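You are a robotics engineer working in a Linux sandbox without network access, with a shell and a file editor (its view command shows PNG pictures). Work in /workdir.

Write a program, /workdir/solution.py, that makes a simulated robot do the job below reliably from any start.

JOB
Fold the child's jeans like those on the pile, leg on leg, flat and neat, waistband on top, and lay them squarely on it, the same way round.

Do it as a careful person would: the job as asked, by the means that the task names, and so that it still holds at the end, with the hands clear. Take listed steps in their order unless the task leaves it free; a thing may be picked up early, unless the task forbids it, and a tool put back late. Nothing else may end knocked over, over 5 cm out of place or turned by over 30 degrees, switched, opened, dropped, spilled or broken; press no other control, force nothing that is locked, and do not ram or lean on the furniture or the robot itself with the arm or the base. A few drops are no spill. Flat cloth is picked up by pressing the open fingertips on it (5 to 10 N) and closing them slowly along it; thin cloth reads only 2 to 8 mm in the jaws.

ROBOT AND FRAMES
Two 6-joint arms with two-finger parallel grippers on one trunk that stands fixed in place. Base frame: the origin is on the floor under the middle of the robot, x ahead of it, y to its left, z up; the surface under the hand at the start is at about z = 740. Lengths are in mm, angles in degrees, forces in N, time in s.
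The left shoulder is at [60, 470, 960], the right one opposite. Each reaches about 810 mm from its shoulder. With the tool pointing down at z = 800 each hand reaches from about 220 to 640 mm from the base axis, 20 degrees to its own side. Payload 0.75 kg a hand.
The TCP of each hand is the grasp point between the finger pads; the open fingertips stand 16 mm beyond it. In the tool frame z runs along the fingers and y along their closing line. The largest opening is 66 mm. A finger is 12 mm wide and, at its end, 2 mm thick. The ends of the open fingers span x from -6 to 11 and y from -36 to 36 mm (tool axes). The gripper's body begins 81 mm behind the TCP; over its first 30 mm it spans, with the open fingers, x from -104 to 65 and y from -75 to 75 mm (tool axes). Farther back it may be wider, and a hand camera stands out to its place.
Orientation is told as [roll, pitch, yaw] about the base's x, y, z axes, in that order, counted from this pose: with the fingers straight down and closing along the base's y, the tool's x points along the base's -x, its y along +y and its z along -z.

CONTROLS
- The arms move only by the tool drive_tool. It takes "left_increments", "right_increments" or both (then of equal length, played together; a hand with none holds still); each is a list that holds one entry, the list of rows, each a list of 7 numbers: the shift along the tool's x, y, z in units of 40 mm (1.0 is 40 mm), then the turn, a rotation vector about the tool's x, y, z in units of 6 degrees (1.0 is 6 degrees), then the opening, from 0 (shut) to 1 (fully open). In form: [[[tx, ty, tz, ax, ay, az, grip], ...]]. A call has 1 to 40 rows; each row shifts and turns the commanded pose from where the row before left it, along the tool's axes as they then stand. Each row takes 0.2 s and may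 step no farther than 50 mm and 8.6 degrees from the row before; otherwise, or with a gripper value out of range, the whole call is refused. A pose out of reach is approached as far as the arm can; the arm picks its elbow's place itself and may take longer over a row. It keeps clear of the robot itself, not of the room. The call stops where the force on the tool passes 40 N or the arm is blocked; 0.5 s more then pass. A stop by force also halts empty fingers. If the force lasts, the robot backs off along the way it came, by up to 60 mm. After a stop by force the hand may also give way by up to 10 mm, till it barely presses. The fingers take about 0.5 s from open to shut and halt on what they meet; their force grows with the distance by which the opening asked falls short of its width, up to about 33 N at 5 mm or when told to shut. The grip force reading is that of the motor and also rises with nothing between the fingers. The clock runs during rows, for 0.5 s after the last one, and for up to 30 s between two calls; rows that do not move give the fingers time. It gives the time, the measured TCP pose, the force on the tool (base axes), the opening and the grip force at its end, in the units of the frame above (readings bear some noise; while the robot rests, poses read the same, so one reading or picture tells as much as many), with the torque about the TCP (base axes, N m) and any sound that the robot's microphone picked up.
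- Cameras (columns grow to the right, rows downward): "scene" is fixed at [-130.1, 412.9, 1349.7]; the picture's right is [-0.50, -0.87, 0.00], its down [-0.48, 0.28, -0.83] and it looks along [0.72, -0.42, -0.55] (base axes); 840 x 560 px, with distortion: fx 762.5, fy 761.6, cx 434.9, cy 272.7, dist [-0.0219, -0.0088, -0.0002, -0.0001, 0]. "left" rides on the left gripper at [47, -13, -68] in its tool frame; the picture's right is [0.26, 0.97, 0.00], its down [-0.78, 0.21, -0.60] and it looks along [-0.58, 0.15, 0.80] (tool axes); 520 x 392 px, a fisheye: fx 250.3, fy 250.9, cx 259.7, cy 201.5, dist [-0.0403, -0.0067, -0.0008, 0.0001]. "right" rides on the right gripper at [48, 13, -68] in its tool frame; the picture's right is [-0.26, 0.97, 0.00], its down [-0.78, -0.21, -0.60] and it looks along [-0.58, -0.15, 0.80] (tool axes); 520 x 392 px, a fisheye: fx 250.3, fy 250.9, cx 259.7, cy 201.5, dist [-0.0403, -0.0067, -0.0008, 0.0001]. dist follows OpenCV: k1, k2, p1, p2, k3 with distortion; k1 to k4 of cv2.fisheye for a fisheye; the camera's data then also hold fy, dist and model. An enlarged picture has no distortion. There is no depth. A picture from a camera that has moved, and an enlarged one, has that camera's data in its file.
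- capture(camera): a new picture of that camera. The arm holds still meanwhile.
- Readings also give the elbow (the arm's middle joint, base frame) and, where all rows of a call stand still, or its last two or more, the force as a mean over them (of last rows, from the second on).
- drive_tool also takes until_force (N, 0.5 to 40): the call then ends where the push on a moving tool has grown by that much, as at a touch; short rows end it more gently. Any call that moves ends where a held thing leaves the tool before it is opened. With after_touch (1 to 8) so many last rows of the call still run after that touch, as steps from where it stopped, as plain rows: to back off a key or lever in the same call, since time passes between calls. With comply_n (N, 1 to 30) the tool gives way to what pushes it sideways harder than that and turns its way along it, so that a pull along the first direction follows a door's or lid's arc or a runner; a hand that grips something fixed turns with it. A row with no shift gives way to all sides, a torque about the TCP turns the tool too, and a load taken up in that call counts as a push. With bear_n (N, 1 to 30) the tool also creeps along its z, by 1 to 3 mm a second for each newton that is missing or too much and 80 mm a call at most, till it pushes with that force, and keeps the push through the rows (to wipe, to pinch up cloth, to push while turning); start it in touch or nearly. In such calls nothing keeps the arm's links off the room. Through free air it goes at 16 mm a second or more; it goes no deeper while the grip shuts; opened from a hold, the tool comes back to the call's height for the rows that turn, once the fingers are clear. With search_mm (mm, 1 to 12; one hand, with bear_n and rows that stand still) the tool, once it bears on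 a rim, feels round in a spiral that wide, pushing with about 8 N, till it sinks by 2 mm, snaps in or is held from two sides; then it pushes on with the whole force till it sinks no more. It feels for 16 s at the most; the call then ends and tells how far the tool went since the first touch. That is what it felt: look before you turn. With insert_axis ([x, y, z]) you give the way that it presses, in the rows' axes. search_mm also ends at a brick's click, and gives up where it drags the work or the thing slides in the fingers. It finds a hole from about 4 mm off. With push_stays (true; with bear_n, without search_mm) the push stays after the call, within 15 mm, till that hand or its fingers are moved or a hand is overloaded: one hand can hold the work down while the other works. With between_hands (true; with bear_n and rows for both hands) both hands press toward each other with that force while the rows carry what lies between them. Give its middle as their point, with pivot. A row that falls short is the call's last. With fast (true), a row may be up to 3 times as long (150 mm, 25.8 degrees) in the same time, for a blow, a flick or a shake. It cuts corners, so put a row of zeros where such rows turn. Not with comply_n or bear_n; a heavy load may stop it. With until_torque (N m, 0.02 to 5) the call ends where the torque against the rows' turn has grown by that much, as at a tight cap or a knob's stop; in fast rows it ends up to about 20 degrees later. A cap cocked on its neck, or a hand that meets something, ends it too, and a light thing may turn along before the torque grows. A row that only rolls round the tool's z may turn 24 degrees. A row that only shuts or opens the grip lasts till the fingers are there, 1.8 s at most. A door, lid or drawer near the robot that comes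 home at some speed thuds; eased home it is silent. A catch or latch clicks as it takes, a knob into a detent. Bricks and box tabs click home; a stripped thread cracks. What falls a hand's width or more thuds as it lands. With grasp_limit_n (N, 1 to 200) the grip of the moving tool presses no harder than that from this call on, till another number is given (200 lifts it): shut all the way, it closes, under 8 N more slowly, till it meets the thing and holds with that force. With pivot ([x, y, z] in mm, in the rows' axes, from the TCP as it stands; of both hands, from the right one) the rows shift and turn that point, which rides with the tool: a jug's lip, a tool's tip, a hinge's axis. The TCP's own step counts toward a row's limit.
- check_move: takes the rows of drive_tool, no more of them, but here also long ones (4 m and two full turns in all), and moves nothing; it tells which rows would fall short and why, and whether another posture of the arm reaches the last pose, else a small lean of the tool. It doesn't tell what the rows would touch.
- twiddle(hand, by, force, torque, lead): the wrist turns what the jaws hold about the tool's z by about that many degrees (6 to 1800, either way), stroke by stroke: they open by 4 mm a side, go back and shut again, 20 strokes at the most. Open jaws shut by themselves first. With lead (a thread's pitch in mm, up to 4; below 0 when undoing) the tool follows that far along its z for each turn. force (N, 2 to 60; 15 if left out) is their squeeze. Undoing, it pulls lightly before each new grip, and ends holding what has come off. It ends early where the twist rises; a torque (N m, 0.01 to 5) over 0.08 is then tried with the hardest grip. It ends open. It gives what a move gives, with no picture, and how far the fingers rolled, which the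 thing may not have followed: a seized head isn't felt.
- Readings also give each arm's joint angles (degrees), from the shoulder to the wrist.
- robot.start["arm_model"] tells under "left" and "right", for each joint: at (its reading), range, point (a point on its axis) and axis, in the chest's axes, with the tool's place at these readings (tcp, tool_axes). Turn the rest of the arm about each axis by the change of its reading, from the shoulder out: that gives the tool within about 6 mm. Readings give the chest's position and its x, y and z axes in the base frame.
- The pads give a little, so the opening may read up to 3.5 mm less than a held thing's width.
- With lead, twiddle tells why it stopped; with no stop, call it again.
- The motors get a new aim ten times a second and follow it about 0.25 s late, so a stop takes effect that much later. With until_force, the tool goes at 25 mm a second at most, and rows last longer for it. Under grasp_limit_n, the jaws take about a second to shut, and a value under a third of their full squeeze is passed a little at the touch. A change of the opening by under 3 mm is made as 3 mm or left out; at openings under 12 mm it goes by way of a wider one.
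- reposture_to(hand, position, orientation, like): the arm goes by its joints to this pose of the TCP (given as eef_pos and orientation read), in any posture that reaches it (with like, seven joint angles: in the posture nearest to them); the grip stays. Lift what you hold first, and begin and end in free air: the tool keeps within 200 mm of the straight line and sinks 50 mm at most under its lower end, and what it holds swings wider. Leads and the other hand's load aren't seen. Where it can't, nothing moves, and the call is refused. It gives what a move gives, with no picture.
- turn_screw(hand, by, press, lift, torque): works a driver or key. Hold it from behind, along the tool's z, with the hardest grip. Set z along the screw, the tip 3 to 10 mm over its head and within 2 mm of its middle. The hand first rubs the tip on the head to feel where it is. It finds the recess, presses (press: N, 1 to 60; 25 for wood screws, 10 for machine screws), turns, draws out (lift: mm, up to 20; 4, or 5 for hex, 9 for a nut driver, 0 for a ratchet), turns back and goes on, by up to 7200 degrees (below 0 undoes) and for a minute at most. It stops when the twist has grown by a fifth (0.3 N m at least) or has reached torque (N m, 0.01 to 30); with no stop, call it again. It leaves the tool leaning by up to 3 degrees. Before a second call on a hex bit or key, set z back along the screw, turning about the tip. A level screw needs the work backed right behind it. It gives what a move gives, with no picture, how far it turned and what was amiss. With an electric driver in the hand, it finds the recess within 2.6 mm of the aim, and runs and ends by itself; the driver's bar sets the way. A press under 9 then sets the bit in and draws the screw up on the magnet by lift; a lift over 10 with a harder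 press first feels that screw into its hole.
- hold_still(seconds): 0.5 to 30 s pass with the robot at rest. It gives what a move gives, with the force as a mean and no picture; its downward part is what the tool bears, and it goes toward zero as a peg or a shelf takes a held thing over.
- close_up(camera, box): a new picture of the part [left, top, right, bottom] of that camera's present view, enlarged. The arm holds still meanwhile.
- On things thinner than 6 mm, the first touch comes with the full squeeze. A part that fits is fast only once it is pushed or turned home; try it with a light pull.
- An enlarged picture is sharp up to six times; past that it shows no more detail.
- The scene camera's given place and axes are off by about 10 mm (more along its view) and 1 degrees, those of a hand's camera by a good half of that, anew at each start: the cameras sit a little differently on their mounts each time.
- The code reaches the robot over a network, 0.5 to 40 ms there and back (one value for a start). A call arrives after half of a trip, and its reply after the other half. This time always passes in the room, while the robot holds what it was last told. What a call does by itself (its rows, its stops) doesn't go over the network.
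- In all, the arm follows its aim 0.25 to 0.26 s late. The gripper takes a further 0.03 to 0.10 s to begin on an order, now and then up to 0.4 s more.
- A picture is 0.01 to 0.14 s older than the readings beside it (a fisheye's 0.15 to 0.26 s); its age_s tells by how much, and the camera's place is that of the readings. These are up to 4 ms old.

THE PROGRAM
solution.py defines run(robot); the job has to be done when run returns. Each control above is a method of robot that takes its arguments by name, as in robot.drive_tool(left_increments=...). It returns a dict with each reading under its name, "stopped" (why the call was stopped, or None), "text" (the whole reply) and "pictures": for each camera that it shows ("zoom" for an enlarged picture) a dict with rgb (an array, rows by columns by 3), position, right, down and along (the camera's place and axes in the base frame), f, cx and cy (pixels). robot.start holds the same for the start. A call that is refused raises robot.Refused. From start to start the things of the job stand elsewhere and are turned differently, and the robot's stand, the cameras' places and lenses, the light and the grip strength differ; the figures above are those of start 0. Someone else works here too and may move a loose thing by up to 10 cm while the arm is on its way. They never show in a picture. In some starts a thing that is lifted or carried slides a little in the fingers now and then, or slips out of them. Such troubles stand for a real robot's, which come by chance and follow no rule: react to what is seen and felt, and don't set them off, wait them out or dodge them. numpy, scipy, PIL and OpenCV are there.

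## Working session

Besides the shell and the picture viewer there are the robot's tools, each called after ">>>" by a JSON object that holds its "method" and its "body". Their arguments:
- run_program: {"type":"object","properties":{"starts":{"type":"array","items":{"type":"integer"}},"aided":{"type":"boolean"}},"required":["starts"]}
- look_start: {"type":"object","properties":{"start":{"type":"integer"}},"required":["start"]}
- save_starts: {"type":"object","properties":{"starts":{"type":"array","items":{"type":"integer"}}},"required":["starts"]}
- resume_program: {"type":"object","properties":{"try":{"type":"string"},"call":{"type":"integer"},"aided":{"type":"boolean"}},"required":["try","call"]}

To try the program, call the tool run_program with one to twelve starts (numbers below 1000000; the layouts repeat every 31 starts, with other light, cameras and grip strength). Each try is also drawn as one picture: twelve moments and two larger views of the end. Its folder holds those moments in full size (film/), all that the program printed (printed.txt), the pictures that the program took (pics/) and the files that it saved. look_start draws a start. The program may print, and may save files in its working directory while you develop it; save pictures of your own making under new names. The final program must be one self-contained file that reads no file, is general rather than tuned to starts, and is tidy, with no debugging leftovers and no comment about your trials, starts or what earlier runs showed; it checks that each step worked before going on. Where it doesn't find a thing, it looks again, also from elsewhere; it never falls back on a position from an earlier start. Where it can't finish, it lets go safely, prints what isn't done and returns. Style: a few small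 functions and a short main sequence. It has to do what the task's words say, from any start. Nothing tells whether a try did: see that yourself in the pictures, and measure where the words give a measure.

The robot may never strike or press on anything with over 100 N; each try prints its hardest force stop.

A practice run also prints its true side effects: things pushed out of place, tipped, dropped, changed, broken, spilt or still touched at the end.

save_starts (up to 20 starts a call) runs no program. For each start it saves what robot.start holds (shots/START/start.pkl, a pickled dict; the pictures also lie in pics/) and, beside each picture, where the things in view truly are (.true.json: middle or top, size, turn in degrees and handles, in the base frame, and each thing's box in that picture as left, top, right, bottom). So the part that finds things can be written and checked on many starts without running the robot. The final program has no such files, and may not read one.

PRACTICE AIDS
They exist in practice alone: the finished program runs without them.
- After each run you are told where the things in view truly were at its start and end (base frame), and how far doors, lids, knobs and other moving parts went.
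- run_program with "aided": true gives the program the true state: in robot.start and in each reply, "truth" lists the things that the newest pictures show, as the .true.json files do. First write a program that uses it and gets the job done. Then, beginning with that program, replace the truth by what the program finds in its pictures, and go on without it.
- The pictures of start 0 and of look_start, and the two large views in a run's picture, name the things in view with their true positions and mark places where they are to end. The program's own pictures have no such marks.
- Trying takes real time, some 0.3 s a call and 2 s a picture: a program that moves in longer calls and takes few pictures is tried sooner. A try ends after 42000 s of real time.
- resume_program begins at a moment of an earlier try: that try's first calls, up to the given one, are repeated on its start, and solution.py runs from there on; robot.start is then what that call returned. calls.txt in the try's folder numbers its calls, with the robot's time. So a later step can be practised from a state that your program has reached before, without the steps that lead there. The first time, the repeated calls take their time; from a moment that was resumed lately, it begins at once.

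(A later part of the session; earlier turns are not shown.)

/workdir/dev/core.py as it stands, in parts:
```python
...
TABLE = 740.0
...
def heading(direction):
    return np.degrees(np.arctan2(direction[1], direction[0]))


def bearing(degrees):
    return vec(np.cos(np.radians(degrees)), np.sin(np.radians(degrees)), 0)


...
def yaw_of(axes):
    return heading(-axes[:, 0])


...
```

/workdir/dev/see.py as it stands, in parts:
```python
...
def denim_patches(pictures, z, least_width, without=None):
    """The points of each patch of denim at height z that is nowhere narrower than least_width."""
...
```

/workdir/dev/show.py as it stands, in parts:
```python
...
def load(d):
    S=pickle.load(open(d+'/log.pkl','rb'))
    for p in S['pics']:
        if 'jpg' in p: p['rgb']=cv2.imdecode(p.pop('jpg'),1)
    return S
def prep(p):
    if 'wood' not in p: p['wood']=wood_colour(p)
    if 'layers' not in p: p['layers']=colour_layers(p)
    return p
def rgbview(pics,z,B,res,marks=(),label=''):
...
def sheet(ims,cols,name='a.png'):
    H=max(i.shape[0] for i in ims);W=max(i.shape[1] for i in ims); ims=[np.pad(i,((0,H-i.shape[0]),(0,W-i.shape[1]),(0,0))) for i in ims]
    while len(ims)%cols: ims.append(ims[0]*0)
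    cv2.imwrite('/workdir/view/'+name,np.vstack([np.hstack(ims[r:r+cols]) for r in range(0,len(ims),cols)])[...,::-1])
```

View /workdir/view/a.png

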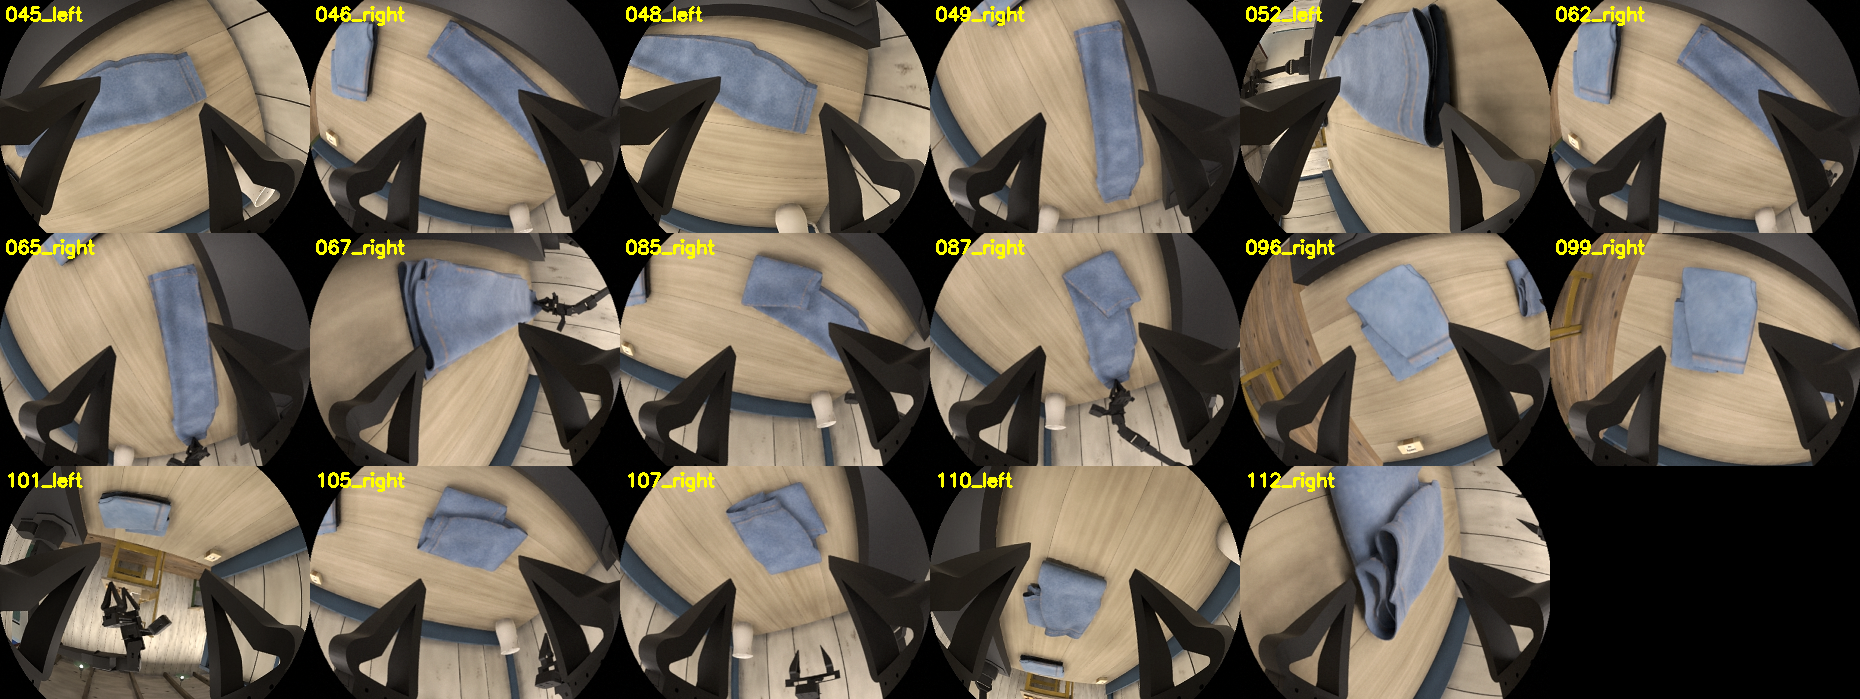

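View /workdir/runs/037_start2042/film.png

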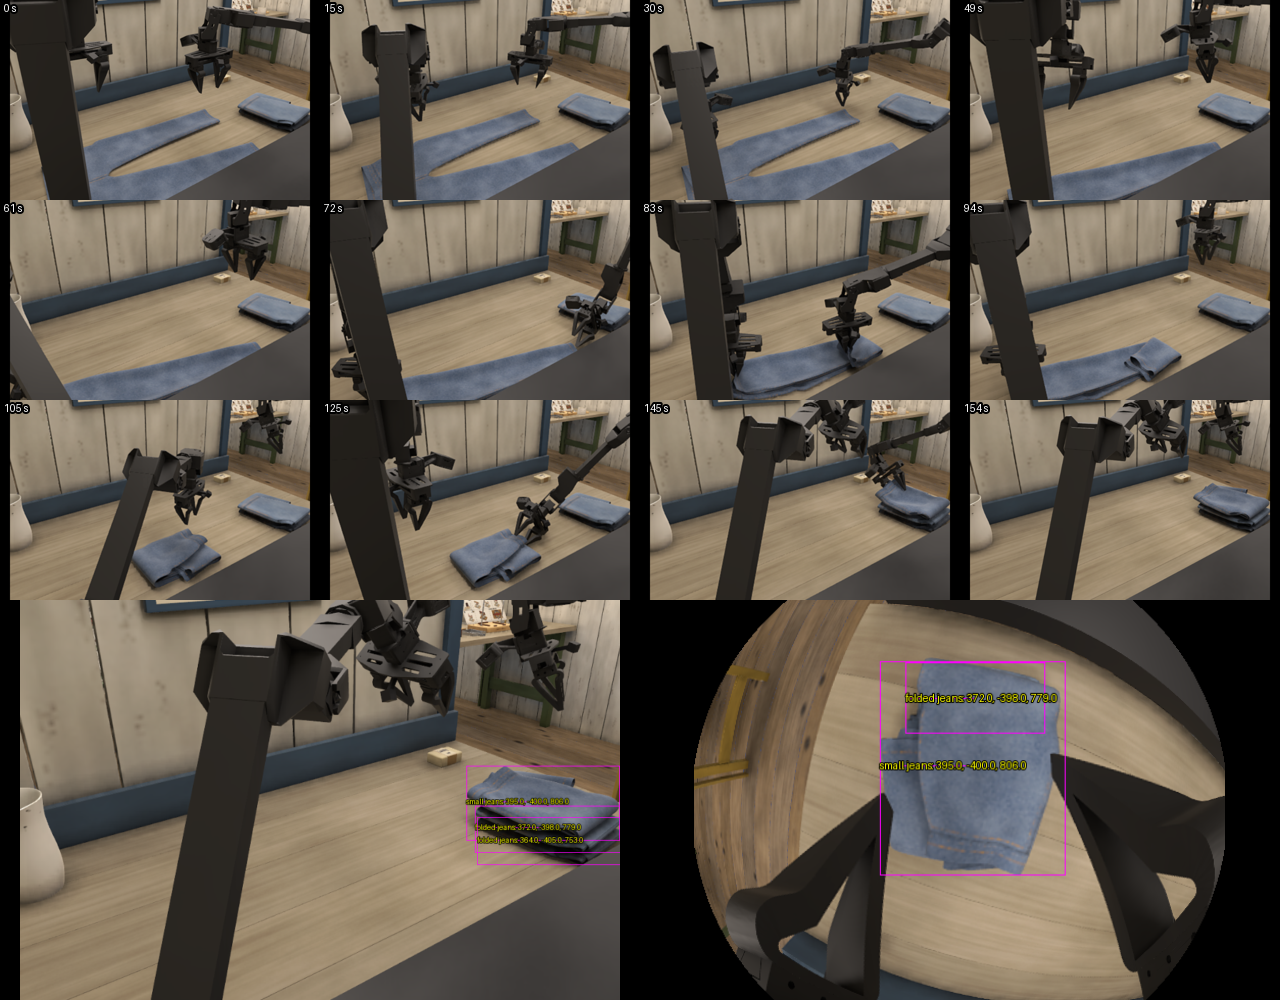

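```bash
cd /workdir/dev; cat swerve2.py; cat show.py | head -40; cat bias.py
```

```text
from show import *
import re
rows=[]
for run in sys.argv[1].split(','):
  for d in sorted(glob.glob(f'/workdir/runs/{run}_*'),key=lambda d:int(d.split('start')[-1])):
    S=pickle.load(open(d+'/log.pkl','rb')); txt=open(d+'/log.txt').read()
    m=re.findall(r'left scooped (\S+) (\S+) swerve (\S+)',txt)[-1]
    js=[o for n,t,o in S['seen'] if n=='jeans']; strip=[o for o in js if o['length']>600 and o['width']<250][-1]
    ws=[p for p in S['pics'] if p['tag']=='waist'][-2:]; f3=[p for p in S['pics'] if p['tag']=='fold3'][-1]; pk=[p for p in S['pics'] if p['tag']=='packet'][-1]
    ds=[p for p in S['pics'] if p['tag']=='doubled'][-1]
    E=[o for n,t,o in S['seen'] if n=='end of strip'][-1]
    N=lambda p:np.array(p['truth']['small jeans']['neck']); Wb=lambda p:np.array(p['truth']['small jeans']['own_corners'][3])
    def far(p):
        B=np.array(p['truth']['small jeans']['corners'])*[1,1,0]-E['origin']; B=B[np.argsort(B@E['along'])[2:]]; return np.sort(B@E['across'])
    ac=strip['across']; e=E['across']; o=E['origin']
    rows.append([float(m[2]),strip['direction'],float(m[1]),(ws[1]['tip'][0]-strip['origin'])@ac,(N(ws[0])-strip['origin'])@ac,(N(ws[1])-N(ws[0]))@ac,(Wb(ws[1])-Wb(ws[0]))@ac,(N(ws[1])-ws[1]['tip'][0])@ac,
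      E['direction'],E['width'],*far(ds),(f3['tip'][0]-o)@e,(N(f3)-f3['tip'][0])@e,(N(pk)-N(f3))@e,(N(pk)-o)@e,far(pk)[0],int(run),int(d.split('start')[-1])])
R=np.array(rows,float); R=R[np.lexsort((R[:,1],R[:,0]))]
print('swerve dir heldv tipv neck0 dneck dWb neck-tip | Edir EW farR farL | tip3 neck-tip drelease neck farR | run start'); print(R.round().astype(int))
import sys; sys.path.insert(0,'/workdir/dev')
from core import *
import pickle,glob,os
np.set_printoptions(suppress=True,linewidth=200,precision=1)
def load(d):
    S=pickle.load(open(d+'/log.pkl','rb'))
    for p in S['pics']:
        if 'jpg' in p: p['rgb']=cv2.imdecode(p.pop('jpg'),1)
    return S
def prep(p):
    if 'wood' not in p: p['wood']=wood_colour(p)
    if 'layers' not in p: p['layers']=colour_layers(p)
    return p
def rgbview(pics,z,B,res,marks=(),label=''):
    P=grid(np.arange(B[1],B[0],-res),np.arange(B[3],B[2],-res),z); tot=0;cov=1e-9
    for p in pics:
        prep(p)
        px=project(p,P,p['error']).astype(np.float32); l,rays=sample(p,P)
        im=cv2.remap(p['rgb'],px[...,0],px[...,1],cv2.INTER_CUBIC).astype(np.float32); im*=140/np.percentile(p['rgb'].mean(2),80)
        w=((l[...,2]>0.99)+1e-3)*(rays[...,2]/np.linalg.norm(rays,axis=-1))**16/np.linalg.norm(rays,axis=-1)**2*1e5
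        tot=tot+im*w[...,None]; cov=cov+w[...,None]
    im=np.clip(tot/cov*1.15,0,255).astype(np.uint8)
    for x in range(int(np.ceil(B[0]/50))*50,int(B[1]),50):
        r=int((B[1]-x)/res); cv2.putText(im,str(x),(2,r+4),0,0.35,(255,255,0),1)
        for y in range(int(np.ceil(B[2]/50))*50,int(B[3]),50): cv2.circle(im,(int((B[3]-y)/res),r),1,(255,0,0),-1)
    for y in range(int(np.ceil(B[2]/100))*100,int(B[3]),100): cv2.putText(im,str(y),(int((B[3]-y)/res)-12,10),0,0.35,(255,255,0),1)
    for q in marks: cv2.circle(im,(int((B[3]-q[1])/res),int((B[1]-q[0])/res)),2,(255,0,255),-1)
    cv2.putText(im,label,(30,28),0,0.5,(0,0,0),2)
    return im
def sheet(ims,cols,name='a.png'):
    H=max(i.shape[0] for i in ims);W=max(i.shape[1] for i in ims); ims=[np.pad(i,((0,H-i.shape[0]),(0,W-i.shape[1]),(0,0))) for i in ims]
    while len(ims)%cols: ims.append(ims[0]*0)
    cv2.imwrite('/workdir/view/'+name,np.vstack([np.hstack(ims[r:r+cols]) for r in range(0,len(ims),cols)])[...,::-1])
from show import *
rows=[]
for run in sys.argv[1].split(','):
  for d in sorted(glob.glob(f'/workdir/runs/{run}_*'),key=lambda d:int(d.split('start')[-1])):
    S=pickle.load(open(d+'/log.pkl','rb'))
    try:
        T=S['pics'][-1]['truth']; P=T['folded jeans']; J=T['small jeans']
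    except KeyError: continue
    a=P['yaw']+90; c=vec(*P['centre'][:2],0); f=lambda q:np.array([(np.r_[q[:2],0]-c)@bearing(a),(np.r_[q[:2],0]-c)@bearing(a+90)])
    B=np.array([f(vec(*q)) for q in J['corners']]); O=np.array([f(vec(*q)) for q in J['own_corners']]); N=f(vec(*J['neck']))
    A=np.vstack([B,O,N]); seen={n:o for n,t,o in S['seen']}; p=seen['pile']; m=f(p['origin']+p['along']*p['length']/2)
    nl=B[np.argmax(-B[:,0]+B[:,1])]; nr=B[np.argmax(-B[:,0]-B[:,1])]; fl=B[np.argmax(B[:,0]+B[:,1])]; fr=B[np.argmax(B[:,0]-B[:,1])]
    r=[A[:,0].min(),A[:,0].max(),A[:,1].min(),A[:,1].max(),(nl[1]+nr[1])/2,(fl[1]+fr[1])/2,*m,p['direction']-a,p['length'],p['width'],a,*c[:2]]
    rows.append(r); print(d.split('start')[-1],int(d.split('start')[-1])%31,np.round(r).astype(int))
R=np.array(rows); print('umin umax vmin vmax nearv farv seen_du seen_dv seen_turn L W dir x y'); print(np.round(R.mean(0),1)); print(np.round(R.std(0),1))
```

```bash
cd /workdir/dev; cat > hemfold.py <<'E'
# hemfold.py RUNS : where the hems land after the second fold, against the scoop's swerve
from show import *
import re
rows=[];ims=[]
for run in sys.argv[1].split(','):
  for d in sorted(glob.glob(f'/workdir/runs/{run}_*'),key=lambda d:int(d.split('start')[-1])):
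    try: S=pickle.load(open(d+'/log.pkl','rb'))
    except Exception: continue
    txt=open(d+'/log.txt').read()
    if '== fold2' not in txt or '== fold3' not in txt: continue
    m=re.findall(r'right scooped (\S+) (\S+) swerve (\S+) w (\S+)',txt[:txt.index('== fold2')])[-1]
    E0=[o for n,t,o in S['seen'] if n=='end of strip' and t=='hem'][-1]; E=[o for n,t,o in S['seen'] if n=='end of strip' and t=='doubled'][-1]
    hs=[p for p in S['pics'] if p['tag']=='hem'][-2:]; f2=[p for p in S['pics'] if p['tag']=='fold2'][-1]; ds=[p for p in S['pics'] if p['tag']=='doubled']
    O=lambda p:np.array(p['truth']['small jeans']['own_corners'])
    fr=lambda o,q:np.array([(q-o['origin'])@o['along'],(q-o['origin'])@o['across']])
    s=int(d.split('start')[-1])
    # frame of the body of the strip from the truth: lower waist corner and neck
    J=ds[-1]['truth']['small jeans']; N=np.array(J['neck']); W=O(ds[-1])[3]; a=heading(N-W)-90
    T=dict(origin=N*[1,1,0],along=bearing(a),across=bearing(a+90))
    rows.append([float(m[2]),E0['direction'],float(m[1]),*fr(E0,O(hs[0])[0]),*fr(E0,O(hs[1])[0]),fr(E0,hs[1]['tip'][0])[1],yaw_of(hs[1]['tip'][1]),yaw_of(f2['tip'][1]),*(O(f2)[0]-f2['tip'][0])[:2],*(O(ds[-1])[0]-O(f2)[0])[:2],E['direction'],E['width'],*fr(E,O(ds[-1])[0]),*fr(E,O(ds[-1])[1]),int(run),s,s%31])
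    if len(sys.argv)>2 and abs(float(m[2]))%360>=float(sys.argv[2]):
        for p in ds: p['rgb']=cv2.imdecode(p.pop('jpg'),1)
        c=E['origin']+E['along']*E['length']*0.7
        ims.append((rows[-1][0],rgbview(ds,TABLE+18,(c[0]-130,c[0]+130,c[1]-170,c[1]+170),1.2,label=f'{run} {s} L{s%31} sw {m[2]}')))
R=np.array(rows,float); R=R[np.lexsort((R[:,1],R[:,0]))]
print('swerve dir heldv | hem0 before(u,v) after(u,v) tipv | yaw0 yaw1 | hem0-tip | drelease | Edir EW hem0(u,v) hem1(u,v) | run start L'); np.set_printoptions(threshold=100000,linewidth=220); print(R.round().astype(int))
if ims: sheet([i for _,i in sorted(ims,key=lambda t:t[0])],6)
E
python3 hemfold.py 026,027,028,030,036,023,025
```

```text
swerve dir heldv | hem0 before(u,v) after(u,v) tipv | yaw0 yaw1 | hem0-tip | drelease | Edir EW hem0(u,v) hem1(u,v) | run start L
[[   0 -100  -26  702  -99  693  -92  -26  -10    0  -63    6    0   78  -91  188  391 -109  372  -62   30 3053   15]
 [   0  -99  -28  719  -86  704  -76  -30   -9    0  -48    7    4   74  -90  173  333  -85  323  -80   36  201   15]
 [   0  -99  -28  632  -94  615  -87  -28   -9    0  -58   11    1   72  -90  183  332 -106  313  -79   23   15   15]
 [   0  -99  -34  717  -89  704  -75  -33   -9    0  -48    7   16   98  -90  175  368  -89  369  -88   36  170   15]
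 [   0  -99  -29  624  -92  618  -78  -27   -9    0  -59   21   14   74  -89  192  346  -98  343  -69   30 3031   24]
 [   0  -99  -29  645  -89  634  -80  -30   -9    0  -54   13    9   81  -91  184  351 -101  341  -81   25   24   24]
 [   0  -99  -30  606  -78  597  -61  -28   -9    0  -46   14   19   90  -92  183  349  -89  350  -98   26   24   24]
 [   0  -99  -32  714  -91  700  -81  -32   -9    0  -53    7    6   83  -90  173  378  -98  369  -92   36  232   15]
 [   0  -98  -31  618  -91  610  -75  -31   -8    0  -53   22   17   78  -90  192  320  -91  316  -71   30 3000   24]
 [   0  -98  -30  669  -91  660  -81  -29   -8    0  -58   23    7   82  -91  177  365  -99  357  -94   28 2019    4]
 [   0  -98  -32  646  -88  639  -70  -31   -8    0  -51   12   21   96  -92  185  360  -89  351  -94   27 2008   24]
 [   0  -98  -34  625  -88  616  -75  -34   -8    0  -47   23    4   84  -91  183  309  -99  314  -95   26    4    4]
 [   0  -97  -32  616  -93  601  -84  -33   -8    0  -52    8    4   83  -90  177  325 -103  313  -87   25   15   15]
 [   0  -97  -26  690  -90  678  -79  -28   -7    0  -55    4    4   90  -91  170  350  -96  331  -86   26   15   15]
 [   0  -97  -34  634  -84  624  -67  -32   -7    0  -49    6   10  101  -90  181  292  -98  284  -89   36  197   11]
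 [   0  -97  -36  615  -95  604  -84  -38   -7    0  -53    5    8   88  -90  185  323 -103  319  -90   25 1007   15]
 [   0  -97  -31  666  -90  658  -73  -34   -7    0  -49    8   10   91  -90  183  367  -93  366  -94   30 3022   15]
 [   0  -97  -34  711  -88  697  -76  -34   -7    0  -48    5   13   98  -90  183  355  -95  358  -96   30 2030   15]
 [   0  -96  -28  707  -90  696  -78  -31   -7    0  -52    2    1   87  -90  178  324 -102  320  -98   30 2991   15]
 [   0  -96  -32  711  -96  700  -80  -36   -6    0  -50   10   15   87  -90  182  340  -91  336  -89   30 3084   15]
 [   0  -95  -35  651 -104  645  -92  -39   -5    0  -58   18   17   89  -93  182  348  -99  344  -97   23   18   18]
 [   0  -94  -30  661  -80  649  -69  -29   -4    0  -44    9   10   80  -93  170  363  -83  358  -89   25    5    5]
 [   0  -94  -29  623  -87  615  -76  -29   -4    0  -50   15    7   80  -90  180  315  -88  309  -97   28 2014   30]
 [   0  -94  -32  620  -88  616  -79  -33   -3    0  -52   14    7   80  -90  182  312 -102  315  -94   23   19   19]
 [   0  -93  -27  687  -84  679  -74  -29   -3    0  -55   14   10   89  -89  174  337  -91  329  -89   27 2003   19]
 [   0  -93  -29  620  -90  608  -79  -30   -4    0  -51   14    9   79  -89  182  302  -90  297  -90   23   30   30]
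 [   0  -93  -32  679  -87  667  -79  -32   -3    0  -47   14   10   85  -91  176  389  -85  381  -83   30 2977    1]
 [   0  -93  -30  623  -91  618  -81  -32   -3    0  -54   14   12   85  -90  187  375  -96  373  -96   28 2020    5]
 [   0  -93  -36  624  -95  612  -87  -37   -2    0  -49   14    4   81  -90  185  335 -100  328  -88   26    1    1]
 [   0  -92  -36  609  -92  601  -82  -34   -2    0  -46   12    9   85  -90  182  332  -89  330  -82   28 2016    1]
 [   0  -92  -32  663  -96  658  -90  -33   -2    0  -57   14   13   91  -90  181  355  -97  353 -103   36  188    2]
 [   0  -91  -33  632  -84  620  -75  -34   -1    0  -44   15    8   85  -90  181  320  -92  312  -83   23   17   17]
 [   0  -91  -35  664  -88  657  -74  -33   -1    0  -49   11   17   92  -90  184  324  -91  325  -88   27 2001   17]
 [   0  -91  -41  651  -99  641  -88  -40   -1    0  -55   14   13   80  -90  181  317 -103  305  -98   27 2010   26]
 [   0  -91  -42  631  -95  623  -90  -40    0    0  -50   13   11   85  -91  185  387 -101  378  -97   26   26   26]
 [   0  -91  -32  609  -91  598  -76  -34   -1    0  -51    8   19   97  -90  184  316  -91  303  -96   30 2989   13]
 [   0  -90  -32  668  -84  658  -72  -30   -1    0  -46   13   10   82  -90  182  320  -86  308  -91   28 2012   28]
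 [   0  -90  -31  704  -75  693  -62  -33    0    0  -34    8    7   79  -90  175  391  -72  388  -86   28 2021    6]
 [   0  -90  -31  651  -99  642  -89  -33    0    0  -59   16   13   83  -91  183  360 -103  351 -102   23    2    2]
 [   0  -90  -29  655  -96  648  -85  -31    0    0  -58   16   13   84  -90  180  337  -98  326  -98   25    2    2]
 [   0  -90  -36  667 -105  658  -97  -37    0    0  -63   20    7   60  -90  190  406 -109  399  -86   26    9    9]
 [   0  -90  -28  649  -90  639  -76  -31    0    0  -53   16   15   90  -91  182  328  -95  334  -97   28 2017    2]
 [   0  -90  -28  651  -92  644  -86  -29    0    0  -58   14   13   85  -90  182  350  -98  352 -103   30 2978    2]
 [   0  -90  -39  687  -89  678  -78  -38    0    0  -43   15   10   87  -91  184  329  -91  323  -93   23   28   28]
 [   0  -90  -30  689  -88  682  -77  -28    0    0  -52   14    9   83  -90  182  299  -90  303  -93   28 2015    0]
 [   0  -90  -33  690  -79  683  -68  -32    0    0  -44   13   19   85  -89  184  371  -78  374  -87   25    6    6]
 [   0  -90  -31  650 -101  643  -88  -34    0    0  -60   13    9   86  -92  182  369 -111  360 -103   26    2    2]
 [   0  -90  -28  685  -76  678  -63  -24    0    0  -43   23   14   84  -90  183  301  -76  301  -87   23   25   25]
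 [   0  -90  -35  639  -86  633  -79  -34    0    0  -44   14    7   85  -92  180  344  -93  337  -99   27 2005   21]
 [   0  -90  -37  626  -92  614  -84  -38    0    0  -44   14    5   72  -91  190  346  -98  339  -92   26   13   13]
 [   0  -89  -27  652  -94  646  -84  -27    0    0  -59   13    9   83  -90  182  373 -106  371 -100   36  219    2]
 [   0  -89  -36  623  -76  610  -68  -32    1    0  -32    7    7   90  -89  186  312  -78  307  -83   27 2007   23]
 [   0  -89  -36  600  -92  594  -76  -36    1    0  -56    7   20   88  -91  188  331  -95  325  -90   36  199   13]
 [   0  -88  -33  624  -83  613  -73  -33    2    0  -46   20   12   93  -90  181  307  -88  306  -83   25   10   10]
 [   0  -88  -29  696  -83  683  -66  -29    3    0  -40   14   16   90  -90  169  377  -68  370  -80   30 2996   20]
 [   0  -87  -30  626  -87  614  -80  -33    3    0  -45   16    9   78  -90  180  330  -86  319  -80   25   20   20]
 [   0  -87  -32  613  -90  606  -79  -35    3    0  -45   13   12   86  -89  185  312  -85  306  -87   23   23   23]
 [   0  -87  -34  692  -89  685  -81  -34    3    0  -50   18   10   87  -90  189  303  -92  297  -93   27 2009   25]
 [   0  -87  -34  613  -87  600  -76  -32    3    0  -46   13    6   88  -90  180  312  -94  305  -89   28 2013   29]
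 [   0  -87  -32  642  -87  633  -80  -33    3    0  -47   14    6   85  -90  182  371  -96  371  -90   25 1002   10]
 [   0  -87  -32  630  -83  618  -73  -32    3    0  -43    7   10   88  -90  173  375  -87  361  -91   27 2004   20]
 [   0  -87  -36  622  -95  613  -83  -35    3    0  -53   17   19   93  -90  184  350  -93  346  -93   23   22   22]
 [   0  -87  -32  593  -87  584  -74  -33    3    0  -46   11    8   86  -91  182  317  -94  308  -92   36  200   14]
 [   0  -87  -30  697  -88  683  -81  -32    4    0  -46   12    9   80  -91  176  313  -83  307  -86   26   20   20]
 [   0  -86  -28  634  -81  625  -72  -27    4    0  -43    4    9   96  -88  177  360  -78  348  -86   23   29   29]
 [   0  -86  -30  649  -87  642  -73  -30    4    0  -55   16   14   91  -90  180  355  -99  348 -100   28 2023    8]
 [   0  -86  -26  620  -78  608  -69  -23    4    0  -47    9   10   87  -90  174  308  -78  304  -87   36  206   20]
 [   0  -86  -33  687  -94  680  -85  -34    4    0  -50   15   10   89  -90  183  348  -95  343  -92   27 2006   22]
 [   0  -83  -28  673  -84  665  -78  -30    7    0  -46   14    8   82  -90  176  375  -85  368  -83   28 2018    3]
 [   0  -83  -32  677  -88  669  -75  -33    8    0  -47   16    7   83  -90  181  309  -93  303  -87   26    3    3]
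 [   0  -82  -33  676  -88  664  -82  -35    8    0  -49   14    8   87  -89  183  314  -92  310  -84   36  189    3]
 [   0  -81  -30  633  -89  624  -80  -32    9    0  -49   18   10   85  -89  186  371  -93  362  -89   28 2022    7]
 [   0  -80  -33  623  -88  612  -79  -34   10    0  -45    9   14   84  -90  181  317  -83  311  -84   27 2000   16]
 [   0  -80  -34  685  -92  676  -86  -36   10    0  -44   13    9   74  -89  180  304  -86  289  -82   25   16   16]
 [   2 -100  -36  653  -89  645  -82  -34   -8   -2  -51   13   10   88  -92  185  371 -102  368  -96   23   24   24]
 [   4 -100  -34  617  -89  608  -79  -33   -6   -3  -52   13    8   92  -91  187  322 -102  310  -95   36  179   24]
 [   6 -101  -24  615  -76  607  -69  -23   -5   -5  -49   17    6   84  -90  180  308  -91  300  -93   36  210   24]
 [  16  -98  -33  683  -86  677  -68  -33    8  -15  -42   14    4   96  -90  174  353  -81  347  -89   26   18   18]
 [  18  -98  -36  653  -85  647  -82  -35   10  -16  -49   22    8   72  -91  180  345 -101  345  -94   27 2011   27]
 [  22 -100  -28  670  -78  664  -76  -29   12  -20  -49   22   10   78  -90  173  372  -85  362  -85   27 2002   18]
 [  22  -99  -21  641  -73  638  -71  -18   12  -20  -51   12    6   79  -91  172  357  -85  355  -88   30 2988   12]
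 [  24  -99  -26  669  -75  668  -76  -23   16  -22  -55   15    9   81  -92  174  324  -90  317  -89   26   12   12]]
```

```bash
cd /workdir/dev; cat > topu.py <<'E'
# topu.py z x0 x1 y0 y1 res cols DIR/pic ... : single-picture top views from an unaided try (camera as read)
from show import *
import json
z,*B,res=map(float,sys.argv[1:7]); ims=[]
for n in sys.argv[8:]:
    d,f=n.split('/'); f=f'/workdir/runs/{d}/pics/{f}'; j=json.load(open(f+'.json'))
    p=dict(j,rgb=cv2.imread(f+'.png')[...,::-1].copy(),error=np.zeros(6))
    for k in('position','right','down','along'): p[k]=np.array(p[k],float)
    ims.append(rgbview([p],z,B,res,label=n[-16:]))
sheet(ims,int(sys.argv[7]))
E
cat ../runs/037_start2042/pics/085_right.json; python3 topu.py 756 150 520 -220 480 0.8 2 037_start2042/049_right 037_start2042/065_right 037_start2042/085_right 037_start2042/087_right 037_start2042/105_right 037_start2042/107_right
```

```text
{"position": [237.5, -18.6, 1068.7], "right": [-0.4128, 0.9107, 0.0172], "down": [0.6227, 0.2684, 0.735], "along": [0.6647, 0.3142, -0.6778], "f": 250.3, "cx": 259.7, "cy": 201.5, "fy": 250.9, "dist": [-0.0403, -0.0067, -0.0008, 0.0001], "model": "fisheye", "age_s": 0.178}
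```

View /workdir/view/a.png

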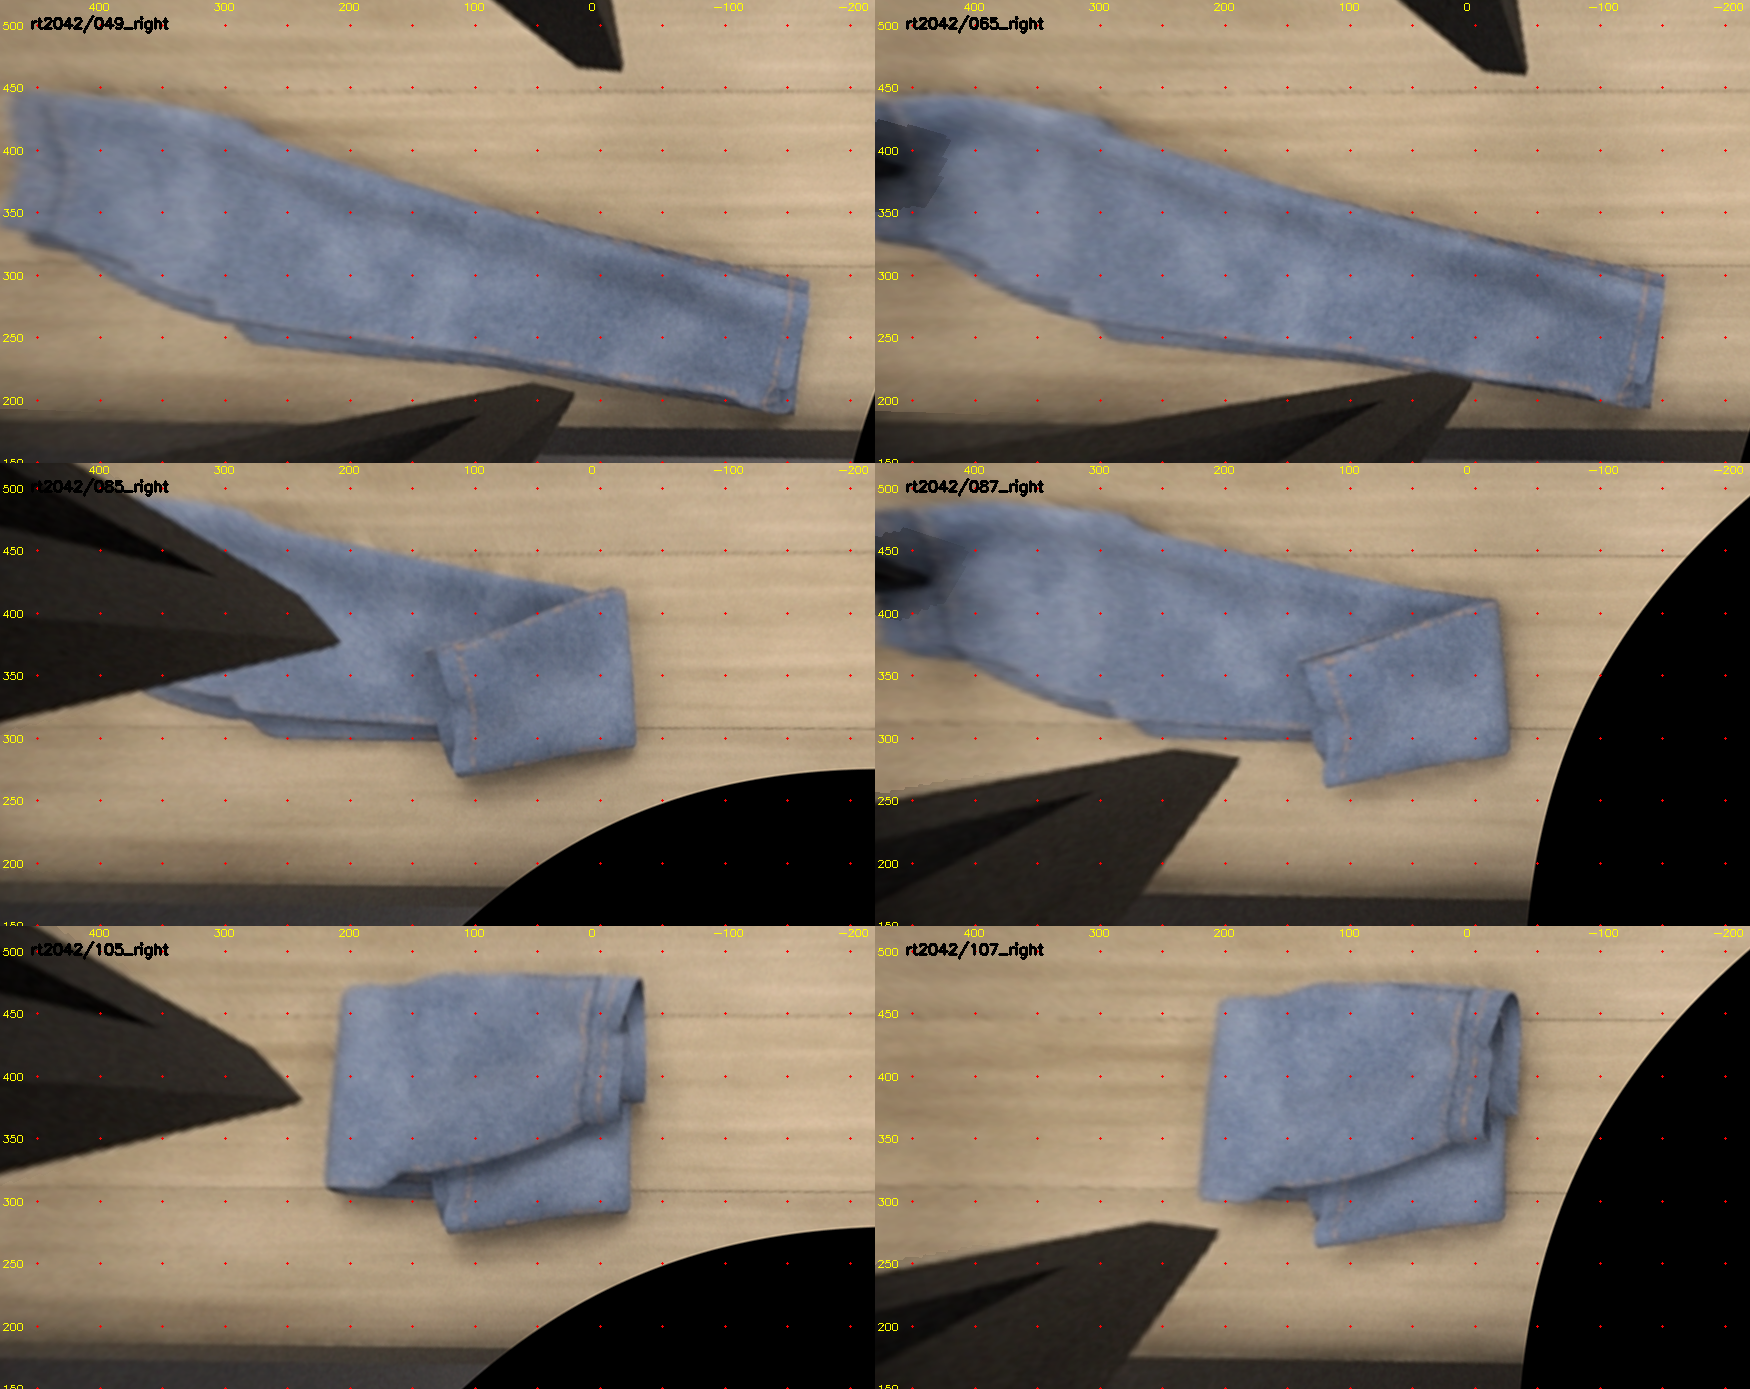

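```bash
cd /workdir/dev; cat > f2.py <<'E'
from show import *
ims=[]
for n in sys.argv[2:]:
    S=load('/workdir/runs/'+n.replace('_','_start')); p=[p for p in S['pics'] if p['tag']==sys.argv[1]][-1]
    im=np.clip(p['rgb']*(185/np.percentile(p['rgb'],92)),0,255).astype(np.uint8); cv2.putText(im,n,(5,20),0,.6,(255,255,0),2); ims.append(im)
sheet(ims,3)
E
python3 f2.py fold2 036_200 036_206 036_219 027_2011 026_12 026_18 026_9 030_3053 036_170
```

```text
(no output)
```

View /workdir/view/a.png

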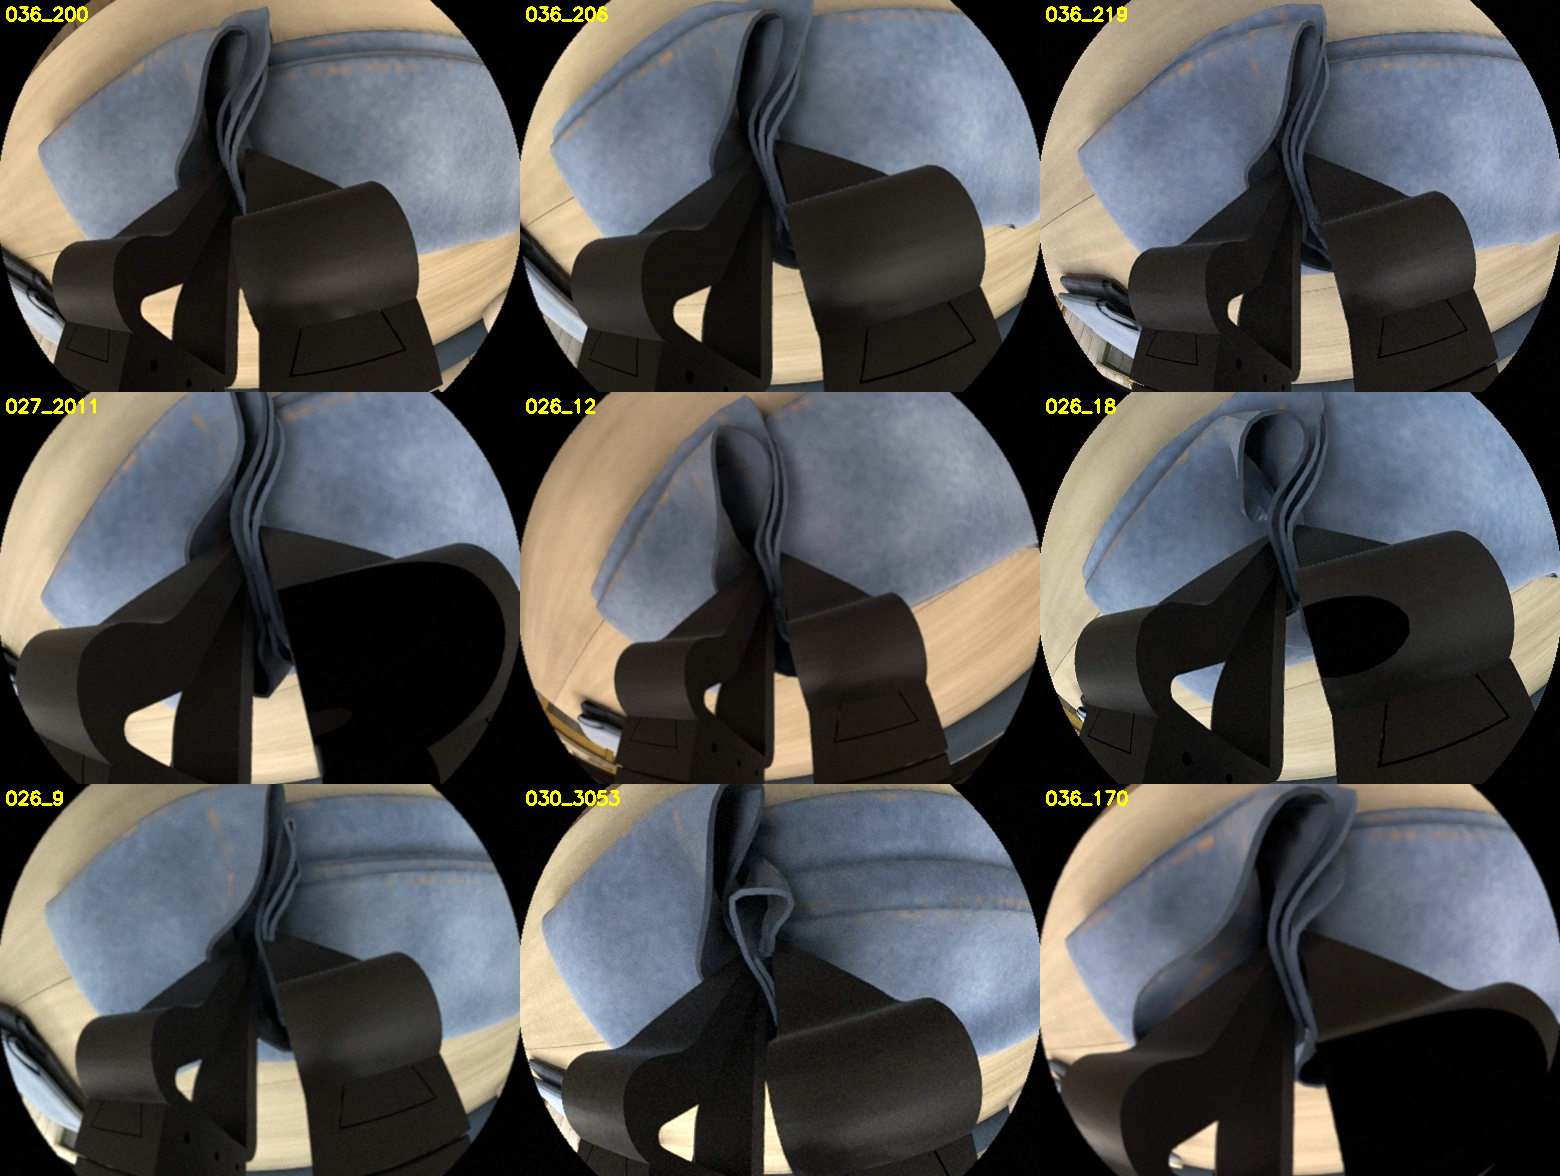

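```bash
cd /workdir/dev; cat > flap.py <<'E'
# flap.py RUNS [pic]: how far the hem flap stands over the strip's near edge after the second fold
from show import *
import re
exec(open('see.py').read())
rows=[];ims=[]
for run in sys.argv[1].split(','):
  for d in sorted(glob.glob(f'/workdir/runs/{run}_*'),key=lambda d:int(d.split('start')[-1])):
    try: S=pickle.load(open(d+'/log.pkl','rb'))
    except Exception: continue
    txt=open(d+'/log.txt').read()
    if '== doubled' not in txt or '== fold2' not in txt: continue
    m=re.findall(r'right scooped (\S+) (\S+) swerve (\S+) w (\S+)',txt[:txt.index('== fold2')])[-1]; ml=re.findall(r'left scooped (\S+) (\S+) swerve (\S+) w (\S+)',txt[:txt.index('== fold2')])[-1]
    E0=[o for n,t,o in S['seen'] if n=='end of strip' and t=='hem'][-1]; E=[o for n,t,o in S['seen'] if n=='end of strip' and t=='doubled'][-1]
    ds=[p for p in S['pics'] if p['tag']=='doubled'][-2:]
    for p in ds: p['rgb']=cv2.imdecode(p.pop('jpg'),1); prep(p)
    P=max(denim_patches(ds,TABLE+16,20),key=lambda q:len(q)*(q[:,1].mean()>-100)); u=(P-E['origin'])@E['along']; v=(P-E['origin'])@E['across']; L=np.percentile(u,99.7); u=L-u
    H=np.array(ds[-1]['truth']['small jeans']['own_corners'][0]); hu=L-(H-E['origin'])@E['along']
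    e=lambda a,b:np.percentile(v[(u>a)&(u<b)],0.5)
    knee,body=e(12,30),e(225,255); flap=min(e(a,a+8) for a in range(70,200,4)); line=knee+(body-knee)*120/220
    s=int(d.split('start')[-1]); rows.append([float(m[2]),float(ml[2]),E0['direction'],float(m[1]),float(ml[1]),E['direction'],hu,knee,body,flap,line-flap,int(run),s,s%31])
    if len(sys.argv)>2:
        c=E['origin']+E['along']*E['length']*0.7
        ims.append((rows[-1][0],rgbview(ds,TABLE+16,(c[0]-130,c[0]+130,c[1]-170,c[1]+170),0.8,label=f'{run} {s} L{s%31} sw {m[2]} over {line-flap:.0f}')))
R=np.array(rows,float); R=R[np.lexsort((R[:,2],R[:,0]))]
print('swerveR swerveL dir heldv waistv Edir hem_u knee body flap OVER run start L'); np.set_printoptions(threshold=100000,linewidth=220); print(R.round().astype(int)); print('over',R[:,10].mean(),R[:,10].std())
if ims: sheet([i for _,i in sorted(ims,key=lambda t:t[0])],4)
E
python3 flap.py 025,026,027,028,036
```

```text
swerveR swerveL dir heldv waistv Edir hem_u knee body flap OVER run start L
[[   0    0  -99  -28   24  -90  122  -80  -86  -92    9   36  201   15]
 [   0    0  -99  -34   30  -90  139  -86  -87  -99   12   36  170   15]
 [   0  -32  -99  -29   25  -91  137  -91  -91  -98    8   25   24   24]
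 [   0  -42  -99  -30   23  -92  145  -90  -91 -103   13   26   24   24]
 [   0    0  -99  -32   25  -90  132  -83  -84  -97   14   36  232   15]
 [   0  -12  -98  -30   25  -91  145  -85  -88  -97   10   28 2019    4]
 [   0  -38  -98  -32   25  -92  138  -91  -92 -102   10   27 2008   24]
 [   0  -16  -98  -34   25  -91  148  -90  -91 -101   11   26    4    4]
 [   0    0  -97  -32   28  -90  127  -86  -89  -96    9   25   15   15]
 [   0  -20  -97  -26   21  -91  128  -79  -85  -93   11   26   15   15]
 [   0    0  -97  -34   32  -90  146  -89  -90  -99    9   36  197   11]
 [   0   -6  -97  -36   27  -90  125  -89  -90 -102   12   25 1007   15]
 [   0  -20  -94  -30   25  -93  130  -83  -83  -95   12   25    5    5]
 [   0    0  -94  -29   26  -90  140  -83  -88 -100   15   28 2014   30]
 [   0    0  -93  -27   25  -89  145  -82  -87  -96   11   27 2003   19]
 [   0  -16  -93  -30   24  -90  137  -90  -93 -103   11   28 2020    5]
 [   0    0  -93  -36   25  -90  128  -89  -92  -97    6   26    1    1]
 [   0    0  -92  -36   30  -90  130  -89  -91  -94    4   28 2016    1]
 [   0    0  -92  -32   29  -90  147  -89  -90 -100   10   36  188    2]
 [   0  -10  -91  -35   29  -90  138  -91  -92  -99    7   27 2001   17]
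 [   0    0  -91  -41   31  -90  138  -88  -89  -98   10   27 2010   26]
 [   0    0  -91  -42   28  -91  137  -90  -92 -101   10   26   26   26]
 [   0    0  -90  -32   28  -90  139  -83  -84  -99   15   28 2012   28]
 [   0    0  -90  -31   28  -90  138  -85  -86  -96   10   28 2021    6]
 [   0    0  -90  -29   30  -90  133  -88  -90  -98    9   25    2    2]
 [   0    0  -90  -36   32  -90  124  -92  -93 -100    7   26    9    9]
 [   0  -32  -90  -28   28  -91  147  -86  -88 -102   16   28 2017    2]
 [   0    0  -90  -30   29  -90  143  -84  -90  -98   11   28 2015    0]
 [   0    0  -90  -33   29  -89  142  -90  -92 -101   10   25    6    6]
 [   0  -32  -90  -31   24  -92  133  -88  -89 -105   16   26    2    2]
 [   0  -28  -90  -35   29  -92  138  -87  -88 -108   20   27 2005   21]
 [   0   -4  -90  -37   28  -91  126  -92  -94 -103   10   26   13   13]
 [   0  -28  -89  -27   21  -90  137  -88  -91 -103   14   36  219    2]
 [   0   -8  -89  -36   24  -89  138  -93  -93  -97    4   27 2007   23]
 [   0  -10  -89  -36   27  -91  128  -93  -96 -100    5   36  199   13]
 [   0    0  -88  -33   26  -90  150  -91  -90  -95    5   25   10   10]
 [   0    0  -87  -30   29  -90  137  -88  -91  -90    0   25   20   20]
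 [   0    0  -87  -34   30  -90  145  -90  -92  -97    6   27 2009   25]
 [   0    0  -87  -34   28  -90  141  -88  -89  -98   10   28 2013   29]
 [   0    0  -87  -32   30  -90  142  -87  -91 -100   11   25 1002   10]
 [   0    0  -87  -32   29  -90  137  -83  -85  -97   13   27 2004   20]
 [   0  -22  -87  -32   24  -91  134  -86  -88 -101   14   36  200   14]
 [   0    0  -87  -30   29  -91  136  -84  -87  -93    7   26   20   20]
 [   0  -20  -86  -30   28  -90  149  -91  -89  -99    9   28 2023    8]
 [   0    0  -86  -26   25  -90  135  -82  -82  -96   14   36  206   20]
 [   0    0  -86  -33   28  -90  148  -89  -91  -97    6   27 2006   22]
 [   0    0  -83  -28   24  -90  141  -86  -88  -91    4   28 2018    3]
 [   0    0  -83  -32   28  -90  141  -87  -88  -98   11   26    3    3]
 [   0    0  -82  -33   24  -89  146  -91  -92  -93    2   36  189    3]
 [   0    0  -81  -30   28  -89  144  -93  -93  -96    3   28 2022    7]
 [   0    0  -80  -33   28  -90  137  -88  -91  -93    4   27 2000   16]
 [   0    0  -80  -34   29  -89  138  -89  -89  -91    2   25   16   16]
 [   4  -20 -100  -34   28  -91  141  -93  -93 -104   11   36  179   24]
 [   6  -22 -101  -24   21  -90  142  -87  -89 -101   12   36  210   24]
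 [  16    0  -98  -33   31  -90  152  -82  -85  -92    9   26   18   18]
 [  18  -30  -98  -36   27  -91  141  -87  -89 -103   15   27 2011   27]
 [  22    0 -100  -28   28  -90  145  -82  -87  -92    7   27 2002   18]
 [  24  -26  -99  -26   28  -92  132  -84  -86  -97   13   26   12   12]]
over 9.58853804861473 3.944755770113594
```

```bash
cd /workdir/dev; cat >> flap.py <<'E'
X=np.c_[np.ones(len(R)),R[:,0],R[:,1],R[:,2]+90,R[:,3]+32]; c=np.linalg.lstsq(X,R[:,10],rcond=None)[0]; res=R[:,10]-X@c
print('fit 1,swR,swL,dir,heldv',np.round(c,2).tolist(),'se',np.round(np.sqrt(np.diag(np.linalg.inv(X.T@X)))*res.std(),2).tolist(),'res',res.std())
E
python3 flap.py 023,025,026,027,028,030,036 | tail -2
```

```text
over 9.533736617547577 4.049882183951762
fit 1,swR,swL,dir,heldv [8.58, -0.03, -0.06, -0.19, -0.01] se [0.53, 0.09, 0.04, 0.09, 0.12] res 3.762896411830453
```

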